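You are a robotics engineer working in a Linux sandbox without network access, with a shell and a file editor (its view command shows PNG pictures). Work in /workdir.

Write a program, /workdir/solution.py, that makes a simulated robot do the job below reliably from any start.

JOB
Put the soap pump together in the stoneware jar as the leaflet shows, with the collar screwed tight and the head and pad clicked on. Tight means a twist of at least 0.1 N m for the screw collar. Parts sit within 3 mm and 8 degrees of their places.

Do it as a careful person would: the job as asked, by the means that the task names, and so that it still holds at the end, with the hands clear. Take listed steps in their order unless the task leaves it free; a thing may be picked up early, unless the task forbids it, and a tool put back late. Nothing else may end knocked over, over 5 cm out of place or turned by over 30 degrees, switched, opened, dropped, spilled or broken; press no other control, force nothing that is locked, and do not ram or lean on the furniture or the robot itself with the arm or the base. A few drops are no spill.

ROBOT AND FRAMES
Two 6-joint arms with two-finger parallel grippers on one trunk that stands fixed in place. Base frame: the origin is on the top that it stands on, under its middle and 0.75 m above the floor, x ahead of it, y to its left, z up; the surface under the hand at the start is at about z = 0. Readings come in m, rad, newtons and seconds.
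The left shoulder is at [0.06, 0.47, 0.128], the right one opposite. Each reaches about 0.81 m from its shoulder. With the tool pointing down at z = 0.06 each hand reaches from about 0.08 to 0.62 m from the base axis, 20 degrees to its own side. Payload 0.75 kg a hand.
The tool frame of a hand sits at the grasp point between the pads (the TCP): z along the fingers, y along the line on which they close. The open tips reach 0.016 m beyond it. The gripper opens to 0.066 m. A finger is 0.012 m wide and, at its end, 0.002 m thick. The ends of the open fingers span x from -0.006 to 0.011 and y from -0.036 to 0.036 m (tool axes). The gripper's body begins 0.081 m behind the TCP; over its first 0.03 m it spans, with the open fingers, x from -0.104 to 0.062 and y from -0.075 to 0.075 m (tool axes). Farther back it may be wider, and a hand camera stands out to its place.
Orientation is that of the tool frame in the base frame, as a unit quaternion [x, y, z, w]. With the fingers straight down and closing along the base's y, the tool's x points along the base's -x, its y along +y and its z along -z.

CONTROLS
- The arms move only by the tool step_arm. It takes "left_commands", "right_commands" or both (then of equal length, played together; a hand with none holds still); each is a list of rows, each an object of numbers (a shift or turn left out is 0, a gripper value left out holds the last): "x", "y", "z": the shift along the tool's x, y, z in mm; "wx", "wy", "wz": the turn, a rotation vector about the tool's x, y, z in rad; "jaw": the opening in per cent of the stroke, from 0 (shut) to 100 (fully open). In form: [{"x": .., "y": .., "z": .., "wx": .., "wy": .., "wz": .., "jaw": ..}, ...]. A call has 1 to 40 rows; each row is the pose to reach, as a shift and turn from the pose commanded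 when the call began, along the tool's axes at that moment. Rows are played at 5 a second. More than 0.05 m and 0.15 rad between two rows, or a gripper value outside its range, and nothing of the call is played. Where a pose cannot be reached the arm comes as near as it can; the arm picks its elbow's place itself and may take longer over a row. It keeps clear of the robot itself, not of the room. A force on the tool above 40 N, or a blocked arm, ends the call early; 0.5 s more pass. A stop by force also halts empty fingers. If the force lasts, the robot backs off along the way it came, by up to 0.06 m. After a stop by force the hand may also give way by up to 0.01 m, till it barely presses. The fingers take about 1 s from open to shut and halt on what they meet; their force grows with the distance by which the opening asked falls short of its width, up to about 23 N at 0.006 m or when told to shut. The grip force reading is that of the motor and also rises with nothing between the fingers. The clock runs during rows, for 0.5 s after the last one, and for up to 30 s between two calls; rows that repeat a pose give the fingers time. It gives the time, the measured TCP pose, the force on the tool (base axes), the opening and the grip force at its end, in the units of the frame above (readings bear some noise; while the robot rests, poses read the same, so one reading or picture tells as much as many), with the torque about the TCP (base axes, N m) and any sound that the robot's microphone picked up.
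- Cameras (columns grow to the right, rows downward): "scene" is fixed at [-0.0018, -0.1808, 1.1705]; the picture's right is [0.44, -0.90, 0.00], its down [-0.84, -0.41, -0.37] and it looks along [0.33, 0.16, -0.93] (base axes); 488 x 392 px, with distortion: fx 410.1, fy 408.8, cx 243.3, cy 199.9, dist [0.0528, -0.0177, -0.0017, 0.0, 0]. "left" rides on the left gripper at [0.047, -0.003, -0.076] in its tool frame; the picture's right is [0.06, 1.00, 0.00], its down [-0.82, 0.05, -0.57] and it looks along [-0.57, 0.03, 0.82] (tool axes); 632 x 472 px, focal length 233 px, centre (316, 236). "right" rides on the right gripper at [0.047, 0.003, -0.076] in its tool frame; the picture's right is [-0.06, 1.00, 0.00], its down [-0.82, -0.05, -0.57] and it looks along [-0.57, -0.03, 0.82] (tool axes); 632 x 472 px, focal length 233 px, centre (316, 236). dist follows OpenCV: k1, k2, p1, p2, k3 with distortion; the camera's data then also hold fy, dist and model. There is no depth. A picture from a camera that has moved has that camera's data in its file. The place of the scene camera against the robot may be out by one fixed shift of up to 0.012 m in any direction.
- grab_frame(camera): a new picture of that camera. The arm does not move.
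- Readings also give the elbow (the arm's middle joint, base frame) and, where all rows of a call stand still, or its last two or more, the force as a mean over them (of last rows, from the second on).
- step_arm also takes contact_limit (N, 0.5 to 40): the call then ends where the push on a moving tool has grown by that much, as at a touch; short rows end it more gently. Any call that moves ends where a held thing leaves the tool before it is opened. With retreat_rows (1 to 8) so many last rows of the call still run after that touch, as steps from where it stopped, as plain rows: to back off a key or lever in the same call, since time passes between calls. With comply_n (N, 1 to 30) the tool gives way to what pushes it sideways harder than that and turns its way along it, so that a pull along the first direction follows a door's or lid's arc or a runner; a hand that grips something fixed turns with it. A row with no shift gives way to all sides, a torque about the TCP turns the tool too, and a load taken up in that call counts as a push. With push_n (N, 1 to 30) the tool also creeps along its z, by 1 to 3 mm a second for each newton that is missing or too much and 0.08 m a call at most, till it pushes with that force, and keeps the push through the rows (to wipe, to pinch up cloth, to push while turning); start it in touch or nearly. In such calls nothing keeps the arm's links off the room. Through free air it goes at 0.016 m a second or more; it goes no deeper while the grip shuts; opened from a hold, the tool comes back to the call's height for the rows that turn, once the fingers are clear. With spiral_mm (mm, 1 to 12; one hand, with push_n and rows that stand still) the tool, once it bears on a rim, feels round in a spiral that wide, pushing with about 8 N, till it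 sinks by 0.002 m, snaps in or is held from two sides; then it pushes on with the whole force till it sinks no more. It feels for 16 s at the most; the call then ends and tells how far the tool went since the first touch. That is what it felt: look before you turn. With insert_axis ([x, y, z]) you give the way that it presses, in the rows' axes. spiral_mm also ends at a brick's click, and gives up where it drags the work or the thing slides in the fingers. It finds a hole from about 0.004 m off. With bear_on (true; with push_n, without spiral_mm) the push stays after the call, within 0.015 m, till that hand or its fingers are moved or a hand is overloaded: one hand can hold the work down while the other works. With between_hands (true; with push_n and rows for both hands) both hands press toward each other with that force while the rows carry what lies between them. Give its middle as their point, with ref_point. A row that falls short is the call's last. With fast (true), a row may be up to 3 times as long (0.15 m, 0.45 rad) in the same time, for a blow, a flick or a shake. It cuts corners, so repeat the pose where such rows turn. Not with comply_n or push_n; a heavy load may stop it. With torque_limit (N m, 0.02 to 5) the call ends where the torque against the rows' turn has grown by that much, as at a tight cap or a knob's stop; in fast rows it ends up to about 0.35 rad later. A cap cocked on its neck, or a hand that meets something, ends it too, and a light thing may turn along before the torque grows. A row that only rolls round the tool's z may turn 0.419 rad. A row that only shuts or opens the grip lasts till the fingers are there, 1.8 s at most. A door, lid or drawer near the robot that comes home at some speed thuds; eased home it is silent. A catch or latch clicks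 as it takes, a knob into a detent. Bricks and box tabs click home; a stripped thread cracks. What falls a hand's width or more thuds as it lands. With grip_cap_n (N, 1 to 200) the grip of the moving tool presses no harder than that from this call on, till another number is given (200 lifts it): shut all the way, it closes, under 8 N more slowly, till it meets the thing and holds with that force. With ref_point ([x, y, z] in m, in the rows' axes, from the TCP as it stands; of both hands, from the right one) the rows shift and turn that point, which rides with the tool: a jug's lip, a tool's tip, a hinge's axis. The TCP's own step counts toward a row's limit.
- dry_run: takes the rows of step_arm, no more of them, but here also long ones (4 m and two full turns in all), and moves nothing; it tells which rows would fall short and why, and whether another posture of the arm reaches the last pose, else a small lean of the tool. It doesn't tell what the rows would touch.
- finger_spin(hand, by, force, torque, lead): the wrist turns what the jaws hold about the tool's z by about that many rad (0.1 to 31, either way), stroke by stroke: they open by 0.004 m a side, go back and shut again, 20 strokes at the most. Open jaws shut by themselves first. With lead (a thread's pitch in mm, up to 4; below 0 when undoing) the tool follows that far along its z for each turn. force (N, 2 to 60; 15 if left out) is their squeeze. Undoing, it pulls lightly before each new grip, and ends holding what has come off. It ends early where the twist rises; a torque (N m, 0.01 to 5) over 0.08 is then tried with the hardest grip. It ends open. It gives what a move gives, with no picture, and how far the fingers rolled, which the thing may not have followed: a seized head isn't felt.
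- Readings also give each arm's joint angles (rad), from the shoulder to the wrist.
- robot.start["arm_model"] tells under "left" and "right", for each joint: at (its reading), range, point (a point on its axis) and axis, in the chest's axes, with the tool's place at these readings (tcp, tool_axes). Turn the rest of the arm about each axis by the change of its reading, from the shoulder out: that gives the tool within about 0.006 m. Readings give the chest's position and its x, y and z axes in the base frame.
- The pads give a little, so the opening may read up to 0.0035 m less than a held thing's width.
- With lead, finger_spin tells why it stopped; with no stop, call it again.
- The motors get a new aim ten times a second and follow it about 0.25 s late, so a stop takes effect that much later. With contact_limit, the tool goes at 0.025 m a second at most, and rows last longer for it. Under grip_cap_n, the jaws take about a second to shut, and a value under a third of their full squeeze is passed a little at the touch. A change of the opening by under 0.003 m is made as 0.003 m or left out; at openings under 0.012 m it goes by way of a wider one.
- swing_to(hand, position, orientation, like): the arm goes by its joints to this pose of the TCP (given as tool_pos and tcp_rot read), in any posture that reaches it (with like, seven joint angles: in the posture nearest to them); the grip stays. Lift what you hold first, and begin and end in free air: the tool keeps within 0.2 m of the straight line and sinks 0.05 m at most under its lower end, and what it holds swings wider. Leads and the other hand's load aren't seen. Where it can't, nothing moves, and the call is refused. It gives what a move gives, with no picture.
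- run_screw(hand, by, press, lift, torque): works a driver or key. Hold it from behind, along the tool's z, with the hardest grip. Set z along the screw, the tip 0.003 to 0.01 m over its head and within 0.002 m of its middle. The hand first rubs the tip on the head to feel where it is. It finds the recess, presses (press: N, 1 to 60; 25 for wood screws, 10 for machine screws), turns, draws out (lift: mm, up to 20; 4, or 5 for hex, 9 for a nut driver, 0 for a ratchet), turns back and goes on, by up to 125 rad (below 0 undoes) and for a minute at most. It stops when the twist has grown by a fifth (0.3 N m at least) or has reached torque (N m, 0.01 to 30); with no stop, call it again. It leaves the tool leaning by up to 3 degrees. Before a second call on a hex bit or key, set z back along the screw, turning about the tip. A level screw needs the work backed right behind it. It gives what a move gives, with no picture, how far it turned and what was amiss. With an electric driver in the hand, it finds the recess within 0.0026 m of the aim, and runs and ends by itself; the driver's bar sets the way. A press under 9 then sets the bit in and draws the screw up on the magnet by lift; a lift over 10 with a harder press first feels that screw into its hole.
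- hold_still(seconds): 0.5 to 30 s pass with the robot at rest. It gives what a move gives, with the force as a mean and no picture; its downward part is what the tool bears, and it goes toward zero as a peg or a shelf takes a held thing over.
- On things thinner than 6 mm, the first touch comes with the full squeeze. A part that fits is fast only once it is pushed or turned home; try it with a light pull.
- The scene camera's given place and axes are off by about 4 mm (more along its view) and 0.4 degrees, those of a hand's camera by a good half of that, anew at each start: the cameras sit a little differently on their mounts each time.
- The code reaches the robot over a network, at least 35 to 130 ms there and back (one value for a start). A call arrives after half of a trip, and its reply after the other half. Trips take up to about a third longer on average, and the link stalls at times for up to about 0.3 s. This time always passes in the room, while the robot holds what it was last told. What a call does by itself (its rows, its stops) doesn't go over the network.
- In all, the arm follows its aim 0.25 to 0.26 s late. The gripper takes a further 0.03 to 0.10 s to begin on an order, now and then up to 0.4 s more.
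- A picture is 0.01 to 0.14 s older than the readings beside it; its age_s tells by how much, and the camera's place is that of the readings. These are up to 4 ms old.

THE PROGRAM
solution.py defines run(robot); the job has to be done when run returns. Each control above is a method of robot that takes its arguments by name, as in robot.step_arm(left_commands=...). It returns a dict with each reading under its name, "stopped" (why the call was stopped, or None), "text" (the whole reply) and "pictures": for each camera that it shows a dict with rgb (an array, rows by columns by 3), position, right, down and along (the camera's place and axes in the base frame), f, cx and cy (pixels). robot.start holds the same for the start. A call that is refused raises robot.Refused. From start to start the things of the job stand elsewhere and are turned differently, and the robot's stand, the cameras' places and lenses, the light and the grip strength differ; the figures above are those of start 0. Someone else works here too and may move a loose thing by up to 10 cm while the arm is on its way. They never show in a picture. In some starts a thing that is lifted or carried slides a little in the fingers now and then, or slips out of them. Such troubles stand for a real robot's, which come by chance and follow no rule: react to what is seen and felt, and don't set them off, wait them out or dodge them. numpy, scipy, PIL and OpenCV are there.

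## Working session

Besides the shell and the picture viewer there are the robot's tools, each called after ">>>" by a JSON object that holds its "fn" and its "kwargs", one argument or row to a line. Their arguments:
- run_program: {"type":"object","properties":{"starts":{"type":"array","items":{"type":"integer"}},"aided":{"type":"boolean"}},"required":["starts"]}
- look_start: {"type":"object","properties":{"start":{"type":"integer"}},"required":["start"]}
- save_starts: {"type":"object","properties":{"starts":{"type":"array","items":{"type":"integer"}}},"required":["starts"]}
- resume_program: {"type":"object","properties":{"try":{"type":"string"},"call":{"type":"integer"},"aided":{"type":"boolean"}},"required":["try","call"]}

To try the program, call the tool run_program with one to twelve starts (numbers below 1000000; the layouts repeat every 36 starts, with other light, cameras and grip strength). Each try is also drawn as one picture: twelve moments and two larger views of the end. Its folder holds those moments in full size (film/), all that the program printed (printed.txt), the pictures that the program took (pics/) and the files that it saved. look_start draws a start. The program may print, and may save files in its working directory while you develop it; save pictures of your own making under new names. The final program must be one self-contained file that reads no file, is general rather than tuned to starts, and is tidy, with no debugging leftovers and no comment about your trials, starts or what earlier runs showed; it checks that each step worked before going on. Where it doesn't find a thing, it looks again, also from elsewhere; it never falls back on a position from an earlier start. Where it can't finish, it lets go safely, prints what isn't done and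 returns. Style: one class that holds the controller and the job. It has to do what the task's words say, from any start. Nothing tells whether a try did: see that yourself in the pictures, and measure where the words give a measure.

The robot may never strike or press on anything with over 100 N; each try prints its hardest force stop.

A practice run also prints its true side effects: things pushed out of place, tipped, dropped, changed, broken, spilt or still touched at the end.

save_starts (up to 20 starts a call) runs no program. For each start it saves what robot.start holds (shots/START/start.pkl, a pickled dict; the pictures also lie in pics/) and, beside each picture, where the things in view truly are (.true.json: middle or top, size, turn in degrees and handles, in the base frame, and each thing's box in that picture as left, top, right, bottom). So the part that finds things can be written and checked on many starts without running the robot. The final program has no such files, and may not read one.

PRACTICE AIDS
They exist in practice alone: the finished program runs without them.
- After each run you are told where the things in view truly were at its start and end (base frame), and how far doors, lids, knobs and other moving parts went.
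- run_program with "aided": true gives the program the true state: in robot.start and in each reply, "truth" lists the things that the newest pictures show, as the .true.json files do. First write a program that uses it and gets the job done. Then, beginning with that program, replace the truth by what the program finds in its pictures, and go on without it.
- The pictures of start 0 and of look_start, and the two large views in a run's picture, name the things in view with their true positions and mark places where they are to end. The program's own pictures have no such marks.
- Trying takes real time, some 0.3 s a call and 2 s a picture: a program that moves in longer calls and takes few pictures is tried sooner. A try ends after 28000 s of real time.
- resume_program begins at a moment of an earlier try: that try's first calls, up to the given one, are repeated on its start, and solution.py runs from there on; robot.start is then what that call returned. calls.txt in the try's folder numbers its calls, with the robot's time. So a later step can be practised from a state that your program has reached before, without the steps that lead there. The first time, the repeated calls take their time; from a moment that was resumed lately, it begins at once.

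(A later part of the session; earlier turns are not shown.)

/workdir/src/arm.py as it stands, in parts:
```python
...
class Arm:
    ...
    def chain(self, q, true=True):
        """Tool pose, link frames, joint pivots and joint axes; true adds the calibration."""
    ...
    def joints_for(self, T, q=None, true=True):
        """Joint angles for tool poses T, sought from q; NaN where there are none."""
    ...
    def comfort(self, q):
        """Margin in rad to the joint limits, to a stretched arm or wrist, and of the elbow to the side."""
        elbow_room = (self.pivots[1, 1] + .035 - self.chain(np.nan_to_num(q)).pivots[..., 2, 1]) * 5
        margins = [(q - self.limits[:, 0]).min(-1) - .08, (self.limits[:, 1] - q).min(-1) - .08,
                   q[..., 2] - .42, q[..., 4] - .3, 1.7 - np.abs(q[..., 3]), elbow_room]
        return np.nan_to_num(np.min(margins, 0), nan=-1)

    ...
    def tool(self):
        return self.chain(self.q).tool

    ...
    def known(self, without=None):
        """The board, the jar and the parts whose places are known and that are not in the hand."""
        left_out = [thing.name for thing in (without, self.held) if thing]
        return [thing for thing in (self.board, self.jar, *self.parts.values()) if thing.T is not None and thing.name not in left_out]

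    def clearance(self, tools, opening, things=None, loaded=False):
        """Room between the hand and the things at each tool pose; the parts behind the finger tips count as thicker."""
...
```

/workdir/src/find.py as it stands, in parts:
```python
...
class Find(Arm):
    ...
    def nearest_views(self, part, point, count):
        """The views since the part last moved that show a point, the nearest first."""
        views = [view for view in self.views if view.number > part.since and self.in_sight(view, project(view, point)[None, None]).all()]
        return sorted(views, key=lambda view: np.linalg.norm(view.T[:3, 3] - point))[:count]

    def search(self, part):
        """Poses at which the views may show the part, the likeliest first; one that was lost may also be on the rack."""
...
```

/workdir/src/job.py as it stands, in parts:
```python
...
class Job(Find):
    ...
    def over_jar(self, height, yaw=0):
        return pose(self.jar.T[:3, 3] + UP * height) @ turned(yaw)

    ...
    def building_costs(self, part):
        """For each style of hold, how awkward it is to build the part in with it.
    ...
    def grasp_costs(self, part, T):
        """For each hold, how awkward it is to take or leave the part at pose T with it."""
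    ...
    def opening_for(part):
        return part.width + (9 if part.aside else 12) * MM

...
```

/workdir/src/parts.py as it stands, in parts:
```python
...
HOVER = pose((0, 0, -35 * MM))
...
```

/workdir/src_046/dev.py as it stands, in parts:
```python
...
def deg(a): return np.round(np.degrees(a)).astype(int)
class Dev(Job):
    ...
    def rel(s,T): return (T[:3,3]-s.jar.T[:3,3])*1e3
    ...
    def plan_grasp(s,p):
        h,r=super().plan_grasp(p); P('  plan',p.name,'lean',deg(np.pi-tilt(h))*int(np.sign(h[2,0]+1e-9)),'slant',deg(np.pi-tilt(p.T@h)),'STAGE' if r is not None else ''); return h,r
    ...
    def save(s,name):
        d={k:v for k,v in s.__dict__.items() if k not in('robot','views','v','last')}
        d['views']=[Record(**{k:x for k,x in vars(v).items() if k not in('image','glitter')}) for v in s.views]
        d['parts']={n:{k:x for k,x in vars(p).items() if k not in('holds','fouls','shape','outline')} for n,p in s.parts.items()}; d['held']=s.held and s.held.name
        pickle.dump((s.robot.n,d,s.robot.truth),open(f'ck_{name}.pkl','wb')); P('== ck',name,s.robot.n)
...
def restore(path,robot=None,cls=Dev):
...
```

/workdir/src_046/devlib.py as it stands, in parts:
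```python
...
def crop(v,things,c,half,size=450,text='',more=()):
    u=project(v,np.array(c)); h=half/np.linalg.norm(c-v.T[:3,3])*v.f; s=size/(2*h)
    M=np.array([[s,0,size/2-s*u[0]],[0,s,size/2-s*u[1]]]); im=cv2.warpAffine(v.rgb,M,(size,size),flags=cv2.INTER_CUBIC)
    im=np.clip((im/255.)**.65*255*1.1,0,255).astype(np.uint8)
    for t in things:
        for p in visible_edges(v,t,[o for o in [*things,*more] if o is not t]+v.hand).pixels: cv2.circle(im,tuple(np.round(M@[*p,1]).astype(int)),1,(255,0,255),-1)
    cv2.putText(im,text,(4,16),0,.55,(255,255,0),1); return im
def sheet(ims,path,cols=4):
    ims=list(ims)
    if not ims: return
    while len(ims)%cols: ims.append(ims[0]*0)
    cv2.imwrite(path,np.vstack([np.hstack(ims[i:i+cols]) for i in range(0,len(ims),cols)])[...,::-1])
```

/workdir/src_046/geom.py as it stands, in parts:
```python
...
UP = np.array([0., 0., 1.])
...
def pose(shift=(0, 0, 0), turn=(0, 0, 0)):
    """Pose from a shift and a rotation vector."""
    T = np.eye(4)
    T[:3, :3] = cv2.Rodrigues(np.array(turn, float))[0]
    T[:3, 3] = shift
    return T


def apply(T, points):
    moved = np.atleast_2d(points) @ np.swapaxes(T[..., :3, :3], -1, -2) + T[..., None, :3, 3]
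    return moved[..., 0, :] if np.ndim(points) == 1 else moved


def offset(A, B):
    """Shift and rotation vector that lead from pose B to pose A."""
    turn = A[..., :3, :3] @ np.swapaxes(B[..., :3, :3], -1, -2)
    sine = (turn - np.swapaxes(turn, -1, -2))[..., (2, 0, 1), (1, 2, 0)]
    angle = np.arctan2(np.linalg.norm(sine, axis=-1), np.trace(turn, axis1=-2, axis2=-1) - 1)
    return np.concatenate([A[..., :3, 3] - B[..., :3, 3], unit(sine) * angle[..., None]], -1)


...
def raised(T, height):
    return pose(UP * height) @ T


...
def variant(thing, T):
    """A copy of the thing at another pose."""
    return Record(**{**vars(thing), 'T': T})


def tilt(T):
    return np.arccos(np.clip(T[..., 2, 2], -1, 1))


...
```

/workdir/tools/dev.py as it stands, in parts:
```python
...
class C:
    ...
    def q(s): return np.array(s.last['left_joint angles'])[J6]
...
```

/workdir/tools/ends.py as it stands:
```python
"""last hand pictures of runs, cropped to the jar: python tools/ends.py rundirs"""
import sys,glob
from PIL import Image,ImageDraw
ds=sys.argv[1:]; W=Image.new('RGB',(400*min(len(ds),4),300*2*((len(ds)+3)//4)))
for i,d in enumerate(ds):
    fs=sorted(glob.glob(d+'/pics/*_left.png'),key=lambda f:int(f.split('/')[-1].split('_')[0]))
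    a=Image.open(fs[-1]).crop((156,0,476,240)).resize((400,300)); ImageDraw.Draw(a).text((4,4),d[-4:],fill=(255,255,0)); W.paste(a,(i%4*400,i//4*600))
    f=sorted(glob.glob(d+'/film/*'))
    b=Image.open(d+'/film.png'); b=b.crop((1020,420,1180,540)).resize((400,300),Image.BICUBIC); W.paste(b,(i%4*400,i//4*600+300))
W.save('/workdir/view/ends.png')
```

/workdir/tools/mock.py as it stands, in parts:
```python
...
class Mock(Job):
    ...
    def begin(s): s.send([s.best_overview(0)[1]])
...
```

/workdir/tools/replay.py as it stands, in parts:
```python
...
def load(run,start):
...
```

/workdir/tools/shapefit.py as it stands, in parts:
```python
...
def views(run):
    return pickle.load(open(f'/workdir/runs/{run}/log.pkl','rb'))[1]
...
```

>>> {"fn": "run_program", "kwargs": {
  "starts": [2040,2041,2042,2043,2046,2048]
}}

```text
start 2040: the program ran to its end; ended at 1051 s after 439 calls; force stops 0; side effects: none; picture: runs/050_start2040/film.png
truly, at the start (base frame, m): neck seal middle [0.265, 0.325, 0.013], turned -90.0 degrees; pump barrel middle [0.435, 0.33, 0.039], turned -90.0 degrees; dip tube middle [0.435, 0.27, 0.04], turned -90.0 degrees; valve ball middle [0.291, 0.172, 0.014], turned 126.0 degrees; pump spring middle [0.413, 0.018, 0.021], turned -44.0 degrees; piston middle [0.265, 0.005, 0.038], turned -90.0 degrees; guide ring middle [0.217, 0.238, 0.013], turned 78.0 degrees; lock sleeve middle [0.282, 0.215, 0.014], turned -9.0 degrees; screw collar middle [0.334, -0.015, 0.021], turned -45.0 degrees; spout head middle [0.5, 0.046, 0.014], turned -28.0 degrees; thumb pad middle [0.34, 0.325, 0.013], turned -90.0 degrees; white spray button middle [0.399, 0.446, 0.109], slid to -0.0 (shut 0.0, open 0.005); spray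 hood middle [0.399, 0.446, 0.106], turned -25.0 degrees; blue spray button middle [0.461, 0.436, 0.124], slid to -0.0 (shut 0.0, open 0.005); spray top middle [0.399, 0.446, 0.053], turned -25.0 degrees; spray top middle [0.461, 0.436, 0.061], turned 20.0 degrees
truly, at the end (base frame, m): guide ring middle [0.381, 0.17, 0.137], turned 174.0 degrees; lock sleeve middle [0.375, 0.171, 0.154], turned -91.0 degrees; screw collar middle [0.38, 0.17, 0.126], turned 43.0 degrees; spout head middle [0.361, 0.171, 0.178], turned -91.0 degrees; thumb pad middle [0.381, 0.171, 0.194], turned -80.0 degrees; stoneware jar middle [0.38, 0.17, 0.066], turned -90.0 degrees; bottle cap middle [0.3, -0.33, 0.081], turned -85.0 degrees; parts board middle [0.36, 0.17, 0.022], turned -90.0 degrees; bottle cap middle [0.39, -0.335, 0.081], turned -95.0 degrees; medium travel bottle middle [0.3, -0.33, 0.043], turned -85.0 degrees; blue spray button middle [0.461, 0.436, 0.124], slid to -0.0 (shut 0.0, open 0.005); medium travel bottle middle [0.39, -0.335, 0.043], turned -95.0 degrees; white spray button middle [0.399, 0.446, 0.109], slid to -0.0 (shut 0.0, open 0.005); spray top middle [0.461, 0.436, 0.061], turned 20.0 degrees; spray top middle [0.399, 0.446, 0.053], turned -25.0 degrees; soap pump middle [0.562, 0.451, 0.163], slid to -0.0 (shut 0.0, open 0.011)
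truly, parts that move: white spray button slides from 0 (shut) to 5 (open) mm: -0 at the start, -0 to -0 on the way, -0 at the end; blue spray button slides from 0 (shut) to 5 (open) mm: -0 at the start, -0 to -0 on the way, -0 at the end; soap pump slides from 0 (shut) to 11 (open) mm: -0 at the start, -0 to -0 on the way, -0 at the end
The soap pump is put together.

start 2041: the program ran to its end; ended at 1068 s after 464 calls; force stops 0; side effects: none; picture: runs/050_start2041/film.png
truly, at the start (base frame, m): neck seal middle [0.265, 0.325, 0.013], turned -90.0 degrees; pump barrel middle [0.435, 0.33, 0.039], turned -90.0 degrees; dip tube middle [0.435, 0.27, 0.04], turned -90.0 degrees; valve ball middle [0.249, 0.217, 0.014], turned -80.0 degrees; pump spring middle [0.302, 0.068, 0.021], turned -13.0 degrees; piston middle [0.265, 0.005, 0.038], turned -90.0 degrees; guide ring middle [0.298, 0.24, 0.017], turned 8.0 degrees; lock sleeve middle [0.237, 0.17, 0.014], turned 31.0 degrees; screw collar middle [0.406, 0.004, 0.021], turned -1.0 degrees; spout head middle [0.469, 0.073, 0.016], turned 143.0 degrees; thumb pad middle [0.34, 0.325, 0.013], turned -90.0 degrees; white spray button middle [0.399, 0.446, 0.109], slid to -0.0 (shut 0.0, open 0.005); spray hood middle [0.399, 0.446, 0.106], turned -25.0 degrees; blue spray button middle [0.461, 0.436, 0.124], slid to -0.0 (shut 0.0, open 0.005); spray top middle [0.399, 0.446, 0.053], turned -25.0 degrees; spray top middle [0.461, 0.436, 0.061], turned 20.0 degrees
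truly, at the end (base frame, m): guide ring middle [0.378, 0.171, 0.137], turned 25.0 degrees; lock sleeve middle [0.372, 0.171, 0.154], turned -92.0 degrees; screw collar middle [0.379, 0.171, 0.126], turned 108.0 degrees; spout head middle [0.358, 0.171, 0.178], turned -90.0 degrees; thumb pad middle [0.377, 0.171, 0.194], turned -41.0 degrees; stoneware jar middle [0.379, 0.171, 0.066], turned -91.0 degrees; bottle cap middle [0.3, -0.33, 0.081], turned -85.0 degrees; bottle cap middle [0.39, -0.335, 0.081], turned -95.0 degrees; parts board middle [0.36, 0.17, 0.022], turned -90.0 degrees; medium travel bottle middle [0.3, -0.33, 0.043], turned -85.0 degrees; medium travel bottle middle [0.39, -0.335, 0.043], turned -95.0 degrees; soap pump middle [0.562, 0.451, 0.163], slid to -0.0 (shut 0.0, open 0.011); pump swivel middle [0.558, 0.451, 0.143], turned to 0.0 degrees (shut 0.0, open 360.0); pump collar middle [0.558, 0.451, 0.075], turned -3.0 degrees; funnel middle [0.495, -0.32, 0.038], turned 110.0 degrees; jar lid middle [0.29, -0.2, 0.029], turned 0.0 degrees
truly, parts that move: white spray button slides from 0 (shut) to 5 (open) mm: -0 at the start, -0 to -0 on the way, -0 at the end; blue spray button slides from 0 (shut) to 5 (open) mm: -0 at the start, -0 to -0 on the way, -0 at the end; soap pump slides from 0 (shut) to 11 (open) mm: -0 at the start, -0 to -0 on the way, -0 at the end; pump swivel turns from 0 (shut) to 360 (open) degrees: 0 at the start, 0 to 0 on the way, 0 at the end
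The soap pump is put together.

start 2042: the program ran to its end; ended at 1321 s after 525 calls; force stops 0; side effects: none; picture: runs/050_start2042/film.png
truly, at the start (base frame, m): neck seal middle [0.265, 0.325, 0.013], turned -90.0 degrees; pump barrel middle [0.435, 0.33, 0.039], turned -90.0 degrees; dip tube middle [0.435, 0.27, 0.04], turned -90.0 degrees; valve ball middle [0.169, 0.211, 0.007], turned -119.0 degrees; pump spring middle [0.483, 0.124, 0.021], turned 98.0 degrees; piston middle [0.265, 0.005, 0.038], turned -90.0 degrees; guide ring middle [0.228, 0.146, 0.017], turned 15.0 degrees; lock sleeve middle [0.294, 0.165, 0.014], turned 91.0 degrees; screw collar middle [0.382, 0.078, 0.021], turned -99.0 degrees; spout head middle [0.408, -0.033, 0.013], turned -108.0 degrees; thumb pad middle [0.34, 0.325, 0.013], turned -90.0 degrees; white spray button middle [0.399, 0.446, 0.109], slid to -0.0 (shut 0.0, open 0.005); spray hood middle [0.399, 0.446, 0.106], turned -25.0 degrees; blue spray button middle [0.461, 0.436, 0.124], slid to -0.0 (shut 0.0, open 0.005); spray top middle [0.399, 0.446, 0.053], turned -25.0 degrees; spray top middle [0.461, 0.436, 0.061], turned 20.0 degrees
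truly, at the end (base frame, m): piston middle [0.382, 0.168, 0.147], turned -161.0 degrees; guide ring middle [0.382, 0.169, 0.137], turned -62.0 degrees; lock sleeve middle [0.376, 0.169, 0.154], turned -89.0 degrees; screw collar middle [0.381, 0.169, 0.126], turned -3.0 degrees; spout head middle [0.408, -0.033, 0.013], turned -110.0 degrees; thumb pad middle [0.34, 0.325, 0.013], turned -90.0 degrees; bottle cap middle [0.3, -0.33, 0.081], turned -85.0 degrees; bottle cap middle [0.39, -0.335, 0.081], turned -95.0 degrees; stoneware jar middle [0.381, 0.169, 0.066], turned -91.0 degrees; medium travel bottle middle [0.3, -0.33, 0.043], turned -85.0 degrees; medium travel bottle middle [0.39, -0.335, 0.043], turned -95.0 degrees; parts board middle [0.36, 0.17, 0.022], turned -90.0 degrees; funnel middle [0.495, -0.32, 0.038], turned 110.0 degrees; blue spray button middle [0.461, 0.436, 0.124], slid to -0.0 (shut 0.0, open 0.005); white spray button middle [0.399, 0.446, 0.109], slid to -0.0 (shut 0.0, open 0.005); jar lid middle [0.29, -0.2, 0.029], turned 0.0 degrees
truly, parts that move: white spray button slides from 0 (shut) to 5 (open) mm: -0 at the start, -0 to -0 on the way, -0 at the end; blue spray button slides from 0 (shut) to 5 (open) mm: -0 at the start, -0 to -0 on the way, -0 at the end; soap pump slides from 0 (shut) to 11 (open) mm: -0 at the start, -0 to -0 on the way, -0 at the end; pump swivel turns from 0 (shut) to 360 (open) degrees: 0 at the start, 0 to 0 on the way, 0 at the end
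Trying again, as the spring would not go in.
Trying again, as the spring would not go in.
Trying again, as the head cannot be grasped where it lies.
Trying again, as the head cannot be grasped where it lies.
Trying again, as the head cannot be grasped where it lies.
Trying again, as the head cannot be grasped where it lies.
Trying again, as the head cannot be grasped where it lies.
Trying again, as the head cannot be grasped where it lies.
Trying again, as the head cannot be grasped where it lies.
Trying again, as the head cannot be grasped where it lies.
Trying again, as the head cannot be grasped where it lies.
Trying again, as the head cannot be grasped where it lies.
Trying again, as the head cannot be grasped where it lies.
Trying again, as the head cannot be grasped where it lies.
Giving up, as the head could not be built in.
Not done, or not seen to be home: head, pad.

start 2043: the program ran to its end; ended at 1187 s after 554 calls; force stops 0; side effects: none; picture: runs/050_start2043/film.png
truly, at the start (base frame, m): neck seal middle [0.265, 0.325, 0.013], turned -90.0 degrees; pump barrel middle [0.435, 0.33, 0.039], turned -90.0 degrees; dip tube middle [0.435, 0.27, 0.04], turned -90.0 degrees; valve ball middle [0.254, 0.206, 0.014], turned 59.0 degrees; pump spring middle [0.455, 0.077, 0.021], turned 147.0 degrees; piston middle [0.265, 0.005, 0.038], turned -90.0 degrees; guide ring middle [0.211, 0.237, 0.01], turned -96.0 degrees; lock sleeve middle [0.213, 0.132, 0.01], turned 126.0 degrees; screw collar middle [0.389, -0.024, 0.021], turned -115.0 degrees; spout head middle [0.388, 0.07, 0.016], turned -136.0 degrees; thumb pad middle [0.34, 0.325, 0.013], turned -90.0 degrees; bottle cap middle [0.3, -0.33, 0.081], turned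 -85.0 degrees; bottle cap middle [0.39, -0.335, 0.081], turned -95.0 degrees; white spray button middle [0.399, 0.446, 0.109], slid to -0.0 (shut 0.0, open 0.005); spray hood middle [0.399, 0.446, 0.106], turned -25.0 degrees; medium travel bottle middle [0.3, -0.33, 0.043], turned -85.0 degrees
truly, at the end (base frame, m): guide ring middle [0.38, 0.17, 0.137], turned -76.0 degrees; lock sleeve middle [0.375, 0.17, 0.154], turned -90.0 degrees; screw collar middle [0.38, 0.17, 0.126], turned 124.0 degrees; spout head middle [0.361, 0.17, 0.178], turned -89.0 degrees; thumb pad middle [0.38, 0.17, 0.194], turned -61.0 degrees; stoneware jar middle [0.38, 0.17, 0.066], turned -91.0 degrees; bottle cap middle [0.3, -0.33, 0.081], turned -85.0 degrees; parts board middle [0.36, 0.17, 0.022], turned -90.0 degrees; bottle cap middle [0.39, -0.335, 0.081], turned -95.0 degrees; medium travel bottle middle [0.3, -0.33, 0.043], turned -85.0 degrees; blue spray button middle [0.461, 0.436, 0.124], slid to -0.0 (shut 0.0, open 0.005); medium travel bottle middle [0.39, -0.335, 0.043], turned -95.0 degrees; spray top middle [0.461, 0.436, 0.061], turned 20.0 degrees; spray top middle [0.399, 0.446, 0.053], turned -25.0 degrees; soap pump middle [0.562, 0.451, 0.163], slid to -0.0 (shut 0.0, open 0.011); slim spray bottle middle [0.399, 0.446, 0.045], turned -25.0 degrees
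truly, parts that move: white spray button slides from 0 (shut) to 5 (open) mm: -0 at the start, -0 to -0 on the way, -0 at the end; blue spray button slides from 0 (shut) to 5 (open) mm: -0 at the start, -0 to -0 on the way, -0 at the end; soap pump slides from 0 (shut) to 11 (open) mm: -0 at the start, -0 to -0 on the way, -0 at the end; pump swivel turns from 0 (shut) to 360 (open) degrees: 0 at the start, 0 to 0 on the way, 0 at the end
Trying again, as the head would not go in.
Trying again, as the head would not go in.
The soap pump is put together.

start 2046: the program ran to its end; ended at 1006 s after 452 calls; force stops 0; side effects: none; picture: runs/050_start2046/film.png
truly, at the start (base frame, m): neck seal middle [0.265, 0.325, 0.013], turned -90.0 degrees; pump barrel middle [0.435, 0.33, 0.039], turned -90.0 degrees; dip tube middle [0.435, 0.27, 0.04], turned -90.0 degrees; valve ball middle [0.226, 0.098, 0.014], turned 52.0 degrees; pump spring middle [0.475, 0.012, 0.021], turned 27.0 degrees; piston middle [0.265, 0.005, 0.038], turned -90.0 degrees; guide ring middle [0.273, 0.14, 0.017], turned -155.0 degrees; lock sleeve middle [0.302, 0.261, 0.014], turned 81.0 degrees; screw collar middle [0.505, 0.275, 0.019], turned 38.0 degrees; spout head middle [0.292, 0.077, 0.016], turned 78.0 degrees; thumb pad middle [0.34, 0.325, 0.013], turned -90.0 degrees; white spray button middle [0.399, 0.446, 0.109], slid to -0.0 (shut 0.0, open 0.005); spray hood middle [0.399, 0.446, 0.106], turned -25.0 degrees; blue spray button middle [0.461, 0.436, 0.124], slid to -0.0 (shut 0.0, open 0.005); spray top middle [0.399, 0.446, 0.053], turned -25.0 degrees; spray top middle [0.461, 0.436, 0.061], turned 20.0 degrees
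truly, at the end (base frame, m): guide ring middle [0.38, 0.171, 0.137], turned -83.0 degrees; lock sleeve middle [0.374, 0.17, 0.154], turned -91.0 degrees; screw collar middle [0.38, 0.171, 0.126], turned -130.0 degrees; spout head middle [0.361, 0.171, 0.178], turned -91.0 degrees; thumb pad middle [0.38, 0.17, 0.194], turned -119.0 degrees; stoneware jar middle [0.38, 0.171, 0.066], turned -90.0 degrees; bottle cap middle [0.3, -0.33, 0.081], turned -85.0 degrees; bottle cap middle [0.39, -0.335, 0.081], turned -95.0 degrees; parts board middle [0.36, 0.17, 0.022], turned -90.0 degrees; medium travel bottle middle [0.3, -0.33, 0.043], turned -85.0 degrees; blue spray button middle [0.461, 0.436, 0.124], slid to -0.0 (shut 0.0, open 0.005); medium travel bottle middle [0.39, -0.335, 0.043], turned -95.0 degrees; white spray button middle [0.399, 0.446, 0.109], slid to -0.0 (shut 0.0, open 0.005); spray hood middle [0.399, 0.446, 0.106], turned -25.0 degrees; spray top middle [0.461, 0.436, 0.061], turned 20.0 degrees; spray top middle [0.399, 0.446, 0.053], turned -25.0 degrees
truly, parts that move: white spray button slides from 0 (shut) to 5 (open) mm: -0 at the start, -0 to -0 on the way, -0 at the end; blue spray button slides from 0 (shut) to 5 (open) mm: -0 at the start, -0 to -0 on the way, -0 at the end; soap pump slides from 0 (shut) to 11 (open) mm: -0 at the start, -0 to -0 on the way, -0 at the end; pump swivel turns from 0 (shut) to 360 (open) degrees: 0 at the start, 0 to 0 on the way, 0 at the end
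The soap pump is put together.

start 2048: the program ran to its end; ended at 1306 s after 597 calls; force stops 0; side effects: none; picture: runs/050_start2048/film.png
truly, at the start (base frame, m): neck seal middle [0.265, 0.325, 0.013], turned -90.0 degrees; pump barrel middle [0.435, 0.33, 0.039], turned -90.0 degrees; dip tube middle [0.435, 0.27, 0.04], turned -90.0 degrees; pump spring middle [0.444, -0.017, 0.021], turned -39.0 degrees; piston middle [0.265, 0.005, 0.038], turned -90.0 degrees; guide ring middle [0.3, 0.265, 0.017], turned 65.0 degrees; lock sleeve middle [0.22, 0.1, 0.012], turned 50.0 degrees; screw collar middle [0.21, -0.014, 0.018], turned -114.0 degrees; spout head middle [0.367, 0.008, 0.016], turned -46.0 degrees; thumb pad middle [0.34, 0.325, 0.013], turned -90.0 degrees; blue spray button middle [0.461, 0.436, 0.124], slid to -0.0 (shut 0.0, open 0.005); white spray button middle [0.399, 0.446, 0.109], slid to -0.0 (shut 0.0, open 0.005); spray hood middle [0.399, 0.446, 0.106], turned -25.0 degrees; spray top middle [0.461, 0.436, 0.061], turned 20.0 degrees; spray top middle [0.399, 0.446, 0.053], turned -25.0 degrees; soap pump middle [0.562, 0.451, 0.163], slid to -0.0 (shut 0.0, open 0.011)
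truly, at the end (base frame, m): guide ring middle [0.381, 0.169, 0.137], turned 6.0 degrees; lock sleeve middle [0.376, 0.169, 0.154], turned -88.0 degrees; screw collar middle [0.381, 0.17, 0.126], turned 122.0 degrees; spout head middle [0.362, 0.17, 0.178], turned -92.0 degrees; thumb pad middle [0.381, 0.169, 0.194], turned -129.0 degrees; stoneware jar middle [0.381, 0.17, 0.066], turned -90.0 degrees; bottle cap middle [0.3, -0.33, 0.081], turned -85.0 degrees; bottle cap middle [0.39, -0.335, 0.081], turned -95.0 degrees; parts board middle [0.36, 0.17, 0.022], turned -90.0 degrees; medium travel bottle middle [0.3, -0.33, 0.043], turned -85.0 degrees; medium travel bottle middle [0.39, -0.335, 0.043], turned -95.0 degrees; blue spray button middle [0.461, 0.436, 0.124], slid to -0.0 (shut 0.0, open 0.005); white spray button middle [0.399, 0.446, 0.109], slid to -0.0 (shut 0.0, open 0.005); spray hood middle [0.399, 0.446, 0.106], turned -25.0 degrees; spray top middle [0.461, 0.436, 0.061], turned 20.0 degrees; spray top middle [0.399, 0.446, 0.053], turned -25.0 degrees
truly, parts that move: blue spray button slides from 0 (shut) to 5 (open) mm: -0 at the start, -0 to -0 on the way, -0 at the end; white spray button slides from 0 (shut) to 5 (open) mm: -0 at the start, -0 to -0 on the way, -0 at the end; soap pump slides from 0 (shut) to 11 (open) mm: -0 at the start, -0 to -0 on the way, -0 at the end; pump swivel turns from 0 (shut) to 360 (open) degrees: 0 at the start, 0 to 0 on the way, 0 at the end
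Trying again, as the spring would not go in.
The soap pump is put together.
```

```bash
cd /workdir; cmp solution.py candidate_048.py && echo same; python tools/ends.py runs/050*; tail -30 runs/050_start2042/calls.txt
```

```text
same
496 1049.2 s step_arm
497 1050.6 s step_arm
498 1052.0 s step_arm
499 1053.3 s step_arm
500 1054.7 s step_arm
501 1056.8 s step_arm
502 1058.8 s step_arm
503 1058.8 s grab_frame
504 1066.0 s step_arm
505 1066.0 s grab_frame
506 1097.4 s step_arm
507 1098.8 s step_arm
508 1116.0 s step_arm
509 1117.3 s step_arm
510 1136.0 s step_arm
511 1137.4 s step_arm
512 1156.6 s step_arm
513 1158.0 s step_arm
514 1177.5 s step_arm
515 1179.3 s step_arm
516 1199.0 s step_arm
517 1200.8 s step_arm
518 1219.8 s step_arm
519 1221.9 s step_arm
520 1242.1 s step_arm
521 1262.2 s step_arm
522 1281.6 s step_arm
523 1300.2 s step_arm
524 1319.4 s step_arm
525 1320.6 s step_arm
```

View /workdir/view/ends.png

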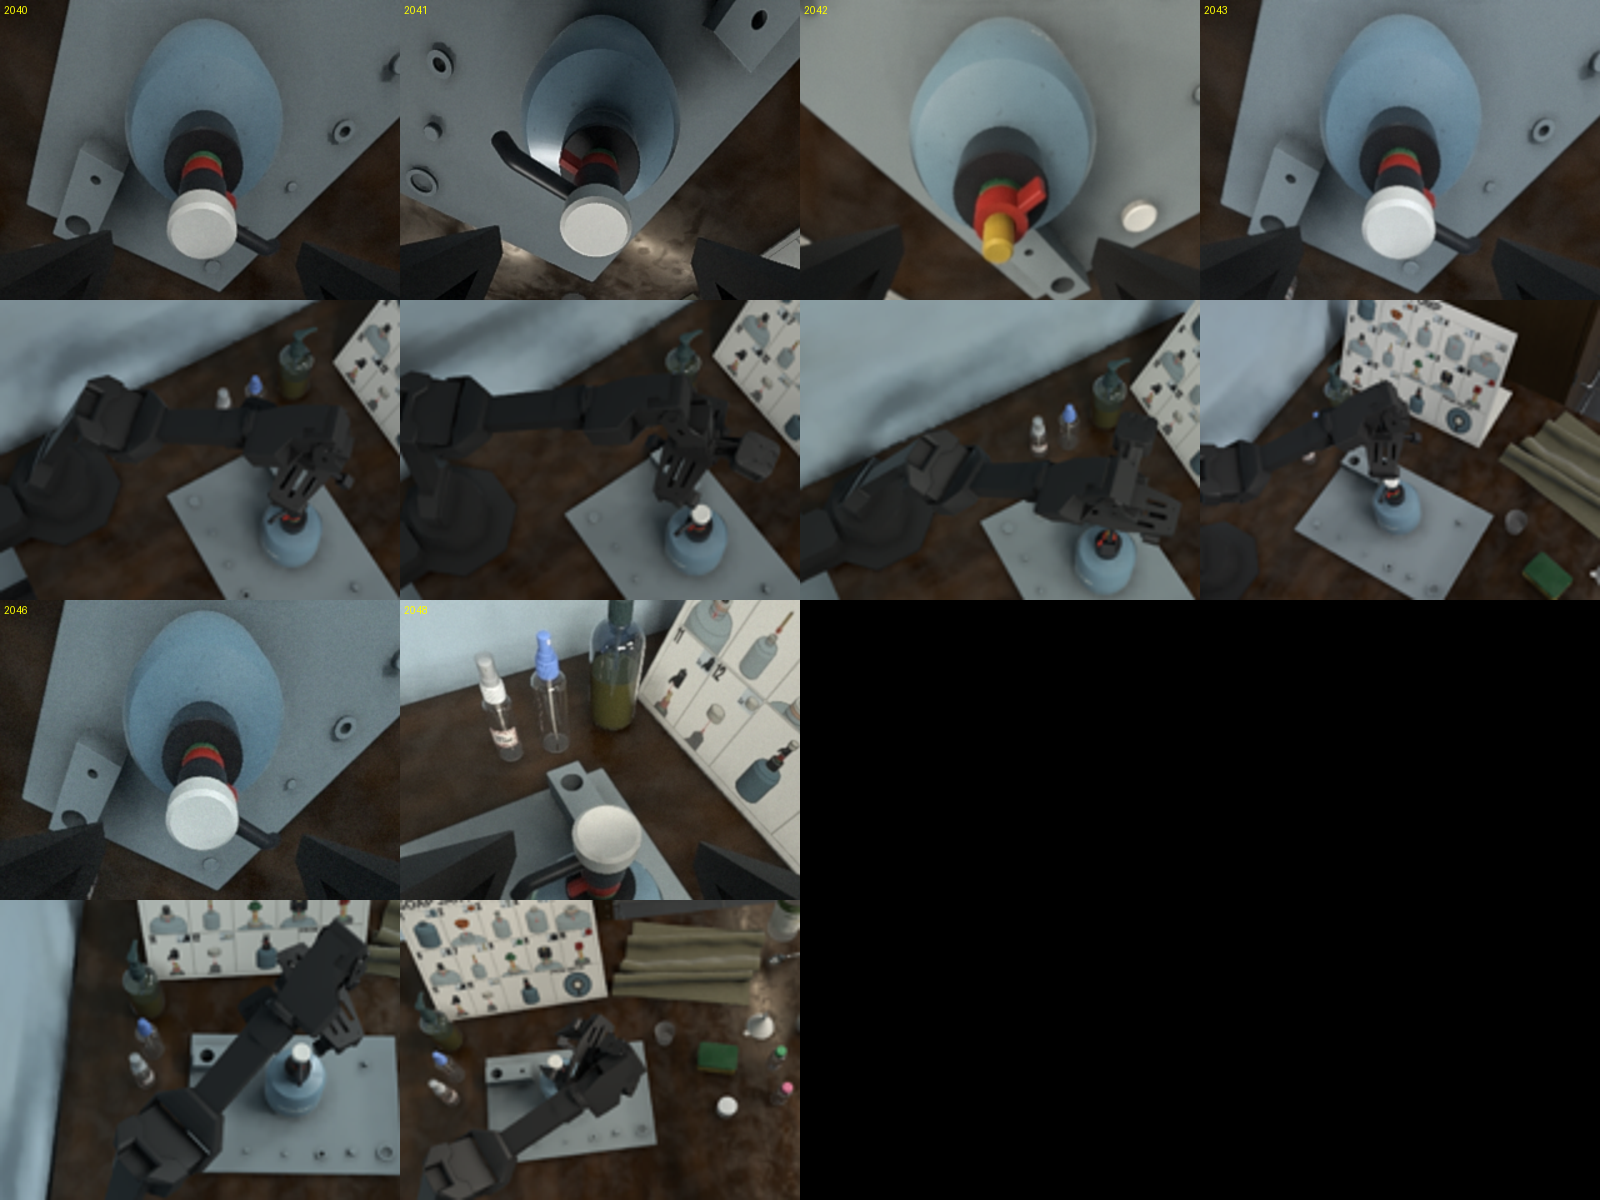

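>>> {"fn": "save_starts", "kwargs": {
  "starts": [2042]
}}

```text
shots/2042: start.pkl, pics/000_scene.true.json, pics/000_right.true.json, pics/000_left.true.json
```

```bash
cd /workdir; cat > /tmp/t5.py <<'EOF'
import sys; sys.path.insert(0,'/workdir/tools')
from replay import *
s,pics=load('runs/050_start2042',2042); s.t0=time.time()
loc=s.locate; s.locate=lambda *a:None; s.save=lambda n:None
s.begin(); print(' '.join('%.2f'%v.support for v in s.views),np.degrees(offset(s.views[0].T,s.chain(s.views[0].q,False).tool@s.mount)[3:]), 'jar',s.jar.T[:3,3]*1e3)
p=s.parts['head']; g=s.search(p)
for x in g[:3]: print(apply(x.T,p.middle)*1e3,s.rel(x.T),deg(tilt(x.T)),np.round(x.T[:3,:3]*100).tolist(),'%.2f'%x.score)
p.T=g[0].T
vs=s.nearest_views(p,apply(p.T,p.middle),4)
sheet([crop(v,[p],apply(p.T,p.middle),.06,390,'',[s.board]) for v in vs],'/workdir/view/replay.png',4)
del s.locate,s.save; Dev.save(s,'x2042')
EOF
cd /tmp; export OMP_NUM_THREADS=1 OPENBLAS_NUM_THREADS=1; ln -sfn /workdir/runs /tmp/runs; time python /tmp/t5.py; cat /workdir/tools/mock.py
```

```text
  mount [ 1.2 -0.   0.2]
0.58 0.60 0.57 0.57 0.55 0.60 0.62 [ 3.5  0.6 -3.1] jar [378.1 154.3   7. ]
     search head 43+60=70 29+53=53 35+23=46 26+28=36
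[406.4 -50.2  13.2] [  50.5 -192.3   11.5] 88 [[-34.0, -7.0, -94.0], [-89.0, -30.0, 34.0], [-30.0, 95.0, 4.0]] 0.71
[390.8  81.3  16.1] [ -2.6 -93.8  12. ] 88 [[-6.0, -4.0, 100.0], [98.0, 17.0, 7.0], [-17.0, 98.0, 3.0]] 0.53
[483.5  92.   27.1] [106.9 -43.8   2.1] 10 [[5.0, 99.0, -15.0], [-99.0, 6.0, 8.0], [9.0, 15.0, 98.0]] 0.46
== ck x2042 7
"""kinematic mock: runs the planner and all motions on true layouts without perception. python tools/mock.py first last [shake]"""
import sys,traceback; sys.path.insert(0,'/workdir/tools')
from layouts import *
import layouts, job
class Mock(Job):
    def send(s,aims):
        s.rows+=len(aims); s.calls+=1
        if np.isnan(np.array(aims)).any(): raise ValueError('nan')
        tools=s.chain(np.array(aims)).tool
        s.aim=np.array(aims[-1]); s.q=s.aim.copy(); s.push=25 if s.pressing else 0; s.clicks+=s.pressing
        s.opening=s.cur.width if s.jaw==0 else s.jaw/100*FULL_OPENING
        s.reading=dict(stopped=None,left_ft_torque=[0,0,0]); return True
    def look(s):
        s.looks+=1; v=Record(tool=s.tool,T=s.tool@s.mount,number=s.looks); s.views=s.views[-15:]+[v]; return v
    def check_jar(s,v): pass
    def confirm(s,p,v): return True
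    def fit_held(s,v): pass
    def read_label(s,v): return Record(bearing=s.true_front,score=1)
    def bore_profile(s,v): return np.zeros(3)
    def locate(s,p,*a): 
        if p.T is None: raise KeyboardInterrupt('unknown '+p.name)
    def inspect(s,p):
        if p.sunk: s.look_into_barrel()
        else: s.look(); s.look_at(s.over_jar(p.seat+p.height)[:3,3],.04,(.6,-.6))
        p.T=s.over_jar(p.seat+(.002 if not p.pressed and p.press is not None and p.name!='collar' else 0),heading(p.T)); return True
    def press(s,p):
        s.pressing=1
        try: super().press(p)
        finally: s.pressing=0
    def stroke(s,q,free): s.send([np.r_[q[:5],-WIDEST_ROLL]]); s.strokes+=1; return s.strokes>2
    def blocked(s,t,p):
        r=super().blocked(t,p)
        if t.ndim==2 and r: s.notes.append('HID:'+s.cur.name)
        return r
    def set_down(s,t): s.notes.append('stage:'+s.cur.name); super().set_down(t)
    def grasp(s,p,h):
        lean=int(round(np.degrees(np.pi-tilt(h))))
        if lean: s.notes.append('%s%d'%(p.name[:2],lean))
        super().grasp(p,h)
    def assemble(s,p): s.cur=p; return super().assemble(p)
    def recover(s,p):
        if p.tries>1: raise KeyboardInterrupt("FAIL %s at %s tilt %d z-axis %s"%(p.name,(apply(p.T,p.middle)*1e3).round(),np.degrees(tilt(p.T)),p.T[:3,2].round(2)))
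        s.notes.append('!!%s:%s'%(p.name,traceback.format_exc().strip().split('\n')[-1][14:]+'<'+','.join(l.split()[-1] for l in traceback.format_exc().split('\n') if l.startswith('  File') and 'mock.py' not in l))); super().recover(p)
    def begin(s): s.send([s.best_overview(0)[1]])
job.fit=lambda thing,*a,**k: (setattr(thing,'score',1),thing)[1]
job.print=lambda *a: None if a[0].startswith(('Try','The soap')) else print('   ',*a)
shake=len(sys.argv)>3 and int(sys.argv[3])
for i in range(int(sys.argv[1]),int(sys.argv[2])):
    r=np.random.default_rng(i+100*shake); s=layout(i,1 if r.random()<.5 else -1); s.__class__=Mock; s.lag*=0; s.rows=s.calls=s.strokes=s.pressing=0; s.notes=[]; s.cur=None; s.true_front=np.pi+r.uniform(-1,.3)
    miss=[n for n,p in s.parts.items() if p.T is None]
    for n,p in s.parts.items():
        if p.T is None or shake and n in('ball','spring','guide','collar','sleeve','head','pad') and r.random()<.5:
            c=apply(p.T,p.middle) if p.T is not None else s.board.T[:3,3]+(-.05,-.1,0); R=np.eye(4) if p.T is None or tilt(p.T)<1 else pose(-p.T[:3,3])@p.T
            if p.T is None and n=='head': R=turned(np.pi/2,0)
            for k in range(200):
                a=r.uniform(0,7); d=r.uniform(.03,.1); T=s.laid(p,turned(r.uniform(0,7))@R,c+(d*np.cos(a),d*np.sin(a),0))
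                if gap_to(s.known(p)[1:]+[Record(shape=BOARD[1:],T=s.board.T)],apply(T,p.outline)).min()>.008: p.T=T; break
    t=time.time()
    try: s.run()
    except KeyboardInterrupt as e: print(e)
    print(i,'rows',s.rows,'calls',s.calls,'%.0fs'%(time.time()-t),miss or '',' '.join(s.notes)[:420],flush=True)
real	0m54.163s
user	0m53.550s
sys	0m0.444s
```

View /workdir/view/replay.png

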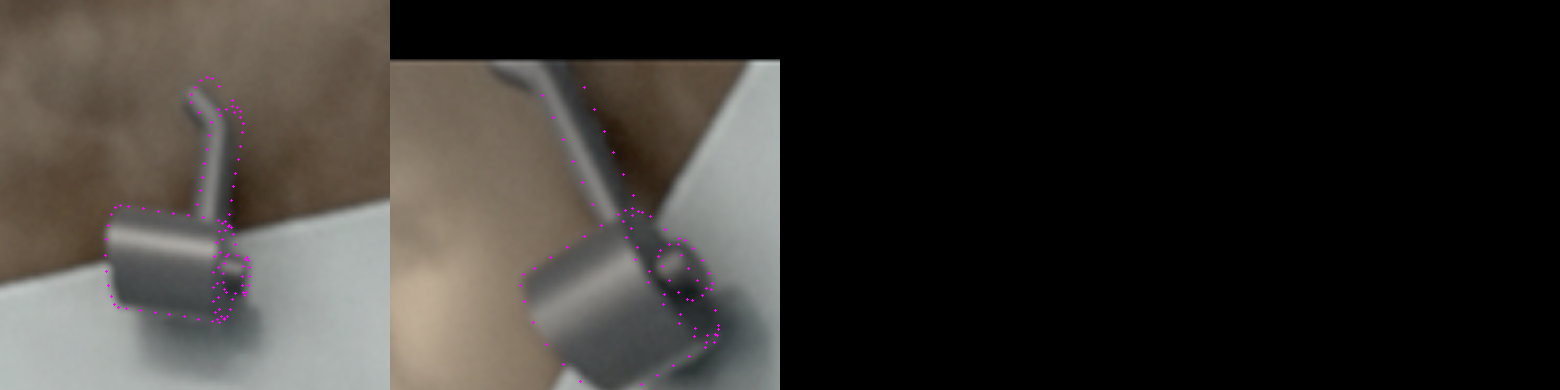

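```bash
cd /tmp; cat > /tmp/t6.py <<'EOF'
import sys; sys.path.insert(0,'/workdir/src')
from dev import *
s=restore('/tmp/ck_x2042.pkl'); p=s.parts['head']
for n,x in s.parts.items():
    if n not in('head','pad'): x.T=s.over_jar(x.seat); x.on_jar=True
print('shoulder',s.pivots[1]*1e3,'limits',s.limits.round(2).tolist())
def why(T):
    b=s.building_costs(p); tools=T@p.holds; slant=np.pi-tilt(tools); us=(slant<1.05)&~p.fouls
    c=s.grasp_costs(p,T)
    print('usable',us.sum(),'finite',np.isfinite(c).sum(),'with building',np.isfinite(c+b).sum())
    t=tools[us]; q=s.joints_for(np.array([t@HOVER,raised(t,.05),t])); cf=s.comfort(q)
    room=np.min([s.clearance(w,s.opening_for(p),s.known(p)+[variant(p,T)]) for w in [t@pose(-UP*k) for k in(0,.015,.035)]+[raised(t,.02)]],0)
    leans=np.broadcast_to(p.leans,us.shape)[us]; bb=np.broadcast_to(b,us.shape)[us]
    for i in np.argsort(-cf.min(0))[:14]: print('  lean',deg(leans[i]),'slant',deg(slant[us][i]),'comfort',(cf[:,i]*100).round(),'room %.1f'%(room[i]*1e3),'build %.1f'%bb[i],'q',q[2,i])
why(p.T)
print({int(deg(l)):round(float(c),1) for l,c in zip(p.leans,s.building_costs(p))})
try: print(s.plan_grasp(p)[1])
except Exception as e: print(e)
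EOF
export OMP_NUM_THREADS=1 OPENBLAS_NUM_THREADS=1; time python /tmp/t6.py; cd /workdir; python - <<'EOF'
import glob,json
for f in sorted(glob.glob('/workdir/runs/050_start2042/pics/*_left.json'))[1:16]:
    d=json.load(open(f)); print(f[-13:-10],d['position'],d['along'])
EOF
```

```text
shoulder [ 60. 470. 128.] limits [[-3.05, 3.05], [-1.82, 1.22], [0.03, 3.11], [-3.05, 3.05], [-1.83, 2.2], [-3.05, 3.05]]
usable 500 finite 50 with building 50
  lean -60 slant 28 comfort [50. 51. 45.] room 1.7 build 3.0 q [ 1.   0.7  1.3 -0.3  0.8 -2.2]
  lean -60 slant 28 comfort [50. 51. 45.] room 1.5 build 3.0 q [ 1.   0.7  1.3 -0.3  0.8 -2.2]
  lean -60 slant 28 comfort [50. 51. 45.] room 1.7 build 3.0 q [ 1.   0.7  1.3 -0.3  0.8 -2.2]
  lean -60 slant 28 comfort [50. 50. 44.] room 1.7 build 3.0 q [ 1.   0.7  1.3 -0.3  0.8 -2.2]
  lean 60 slant 28 comfort [52. 50. 44.] room 1.7 build 1.9 q [ 1.   0.7  1.2 -0.3  0.8  0.9]
  lean 60 slant 28 comfort [52. 49. 43.] room 1.7 build 1.9 q [ 1.   0.7  1.2 -0.3  0.8  0.9]
  lean 75 slant 26 comfort [52. 49. 43.] room -6.6 build 2.9 q [0.9 0.7 1.2 0.3 0.8 0.4]
  lean 45 slant 43 comfort [48. 51. 43.] room 0.5 build 1.1 q [ 1.1  0.7  1.3 -0.8  0.7  1.3]
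  lean 60 slant 28 comfort [52. 49. 43.] room 1.7 build 1.9 q [ 1.   0.7  1.2 -0.3  0.8  0.9]
  lean 75 slant 26 comfort [52. 49. 43.] room -4.8 build 2.9 q [0.9 0.7 1.2 0.3 0.8 0.4]
  lean 45 slant 43 comfort [47. 50. 43.] room -0.2 build 1.1 q [ 1.1  0.7  1.3 -0.8  0.7  1.3]
  lean 60 slant 28 comfort [51. 48. 43.] room 1.7 build 1.9 q [ 1.   0.7  1.2 -0.3  0.8  0.9]
  lean 75 slant 26 comfort [51. 48. 42.] room -6.4 build 2.9 q [0.8 0.7 1.2 0.3 0.8 0.4]
  lean 75 slant 26 comfort [51. 48. 42.] room -4.6 build 2.9 q [0.8 0.7 1.2 0.3 0.8 0.4]
{-165: inf, -150: inf, -135: inf, -120: inf, -105: inf, -90: 5.7, -75: 4.2, -60: 3.0, -45: 1.9, -30: 1.1, -15: 0.5, 0: 0.1, 15: 0.2, 30: 0.5, 45: 1.1, 60: 1.9, 75: 2.9, 90: 4.1, 105: inf, 120: inf, 135: inf, 150: inf, 165: inf, 180: inf}
  plan head lean 45 slant 43 
None
004 [0.3069, 0.2116, 0.2801] [0.2068, 0.0421, -0.9775]
007 [0.4319, 0.2161, 0.2855] [0.55, 0.1413, -0.8231]
010 [0.3812, 0.0541, 0.2879] [-0.0031, 0.1466, -0.9892]
014 [0.3617, 0.4206, 0.2885] [0.0068, 0.1659, -0.9861]
018 [0.3255, 0.0732, 0.2899] [0.3569, 0.378, -0.8543]
021 [0.1969, -0.0387, 0.2902] [0.4466, 0.2695, -0.8531]
024 [0.5194, 0.292, 0.2813] [0.0844, 0.1397, -0.9866]
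027 [0.3991, 0.0447, 0.1372] [0.0489, -0.7923, -0.6082]
031 [0.3583, 0.0018, 0.1687] [0.135, 0.7269, -0.6734]
035 [0.5063, 0.3138, 0.2913] [-0.3021, 0.4092, -0.861]
038 [0.2906, 0.3124, 0.2811] [0.2249, -0.1358, -0.9649]
040 [0.2728, 0.3662, 0.143] [0.0175, -0.6382, -0.7697]
050 [0.3721, 0.2005, 0.2331] [0.338, -0.5221, -0.783]
059 [0.3638, 0.2124, 0.2398] [0.3322, -0.5265, -0.7826]
061 [0.3285, 0.1147, 0.2342] [0.4755, 0.5078, -0.7184]
real	0m1.923s
user	0m1.750s
sys	0m0.172s
```

```bash
cd /tmp; cat > /tmp/t7.py <<'EOF'
import sys; sys.path.insert(0,'/workdir/tools')
from replay import *
s,pics=load('runs/050_start2042',2042); s.t0=time.time()
s.begin(); print(' '.join('%.2f'%v.support for v in s.views),'next pic',pics[0]['n'])
p=s.parts['head']; print(apply(p.T,p.middle)*1e3,np.round(p.T[:3,:3]*100).tolist())
vs=s.nearest_views(p,apply(p.T,p.middle),4)
sheet([crop(v,[p],apply(p.T,p.middle),.06,390,'',[s.board]) for v in vs],'/workdir/view/replay.png',4)
for n,x in s.parts.items():
    if n not in('head','pad'): x.T=s.over_jar(x.seat); x.on_jar=True
try: s.plan_grasp(p)
except Exception as e: print(e)
EOF
export OMP_NUM_THREADS=1 OPENBLAS_NUM_THREADS=1; time python /tmp/t7.py
```

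```text
  mount [ 1.2 -0.   0.2]
     search seal 64+57=92 3+7=-2
  located seal [-114.4  154.7    0.5] tilt 2 looks +0 2s 
     search barrel 55+59=84 54+48=78 28+26=37 22+65=37
  located barrel [ 54.3 161.6   0.5] tilt 1 looks +0 6s 
     search tube 51+66=83
  located tube [55.7 99.6  0.2] tilt 1 looks +0 2s 
     search piston 49+45=71 40+23=34 23+29=33 43+-4=24
  located piston [-114.6 -164.9    0.5] tilt 1 looks +0 3s 
     search guide 52+70=84 35+21=25
  located guide [-152.7  -24.4    0.5] tilt 3 looks +0 1s 
     search sleeve 60+58=86
  located sleeve [-91.1  -5.6   0.9] tilt 5 looks +0 1s 
     search pad 53+71=87 51+20=48 27+22=35 32+28=34
  located pad [-40.1 154.    0.9] tilt 3 looks +0 4s 
     search ball 41+50=66 45+26=56 47+10=51 37+19=46
  located ball [-212.6   41.9   -7. ] tilt 0 looks +0 1s 
     search spring 53+43=73 43+7=43 31+9=33 29+8=30
  located spring [103.3 -46.    0.7] tilt 4 looks +0 4s 
     search collar 59+73=95 35+32=47 33+30=43 26+40=43
  located collar [  2.6 -91.7  -0.3] tilt 1 looks +0 6s 
     search head 43+61=71 49+36=64 46+37=61 26+29=37
     search head 49+36=64 37+59=64 43+38=59 26+35=41
     search head 37+59=64 44+38=60 21+42=41 26+29=36
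     search head 40+61=68 36+43=55 18+45=40 26+30=37
  located head [  50.9 -192.3   11.9] tilt 91 looks +3 65s 
== ck begin 10
0.58 0.60 0.57 0.57 0.55 0.60 0.62 0.53 0.51 0.64 next pic 038
[407.6 -50.6  12.6] [[-30.0, -11.0, -95.0], [-90.0, -29.0, 32.0], [-31.0, 95.0, -1.0]]
  plan head lean 45 slant 46 
real	2m5.528s
user	2m5.023s
sys	0m0.472s
```

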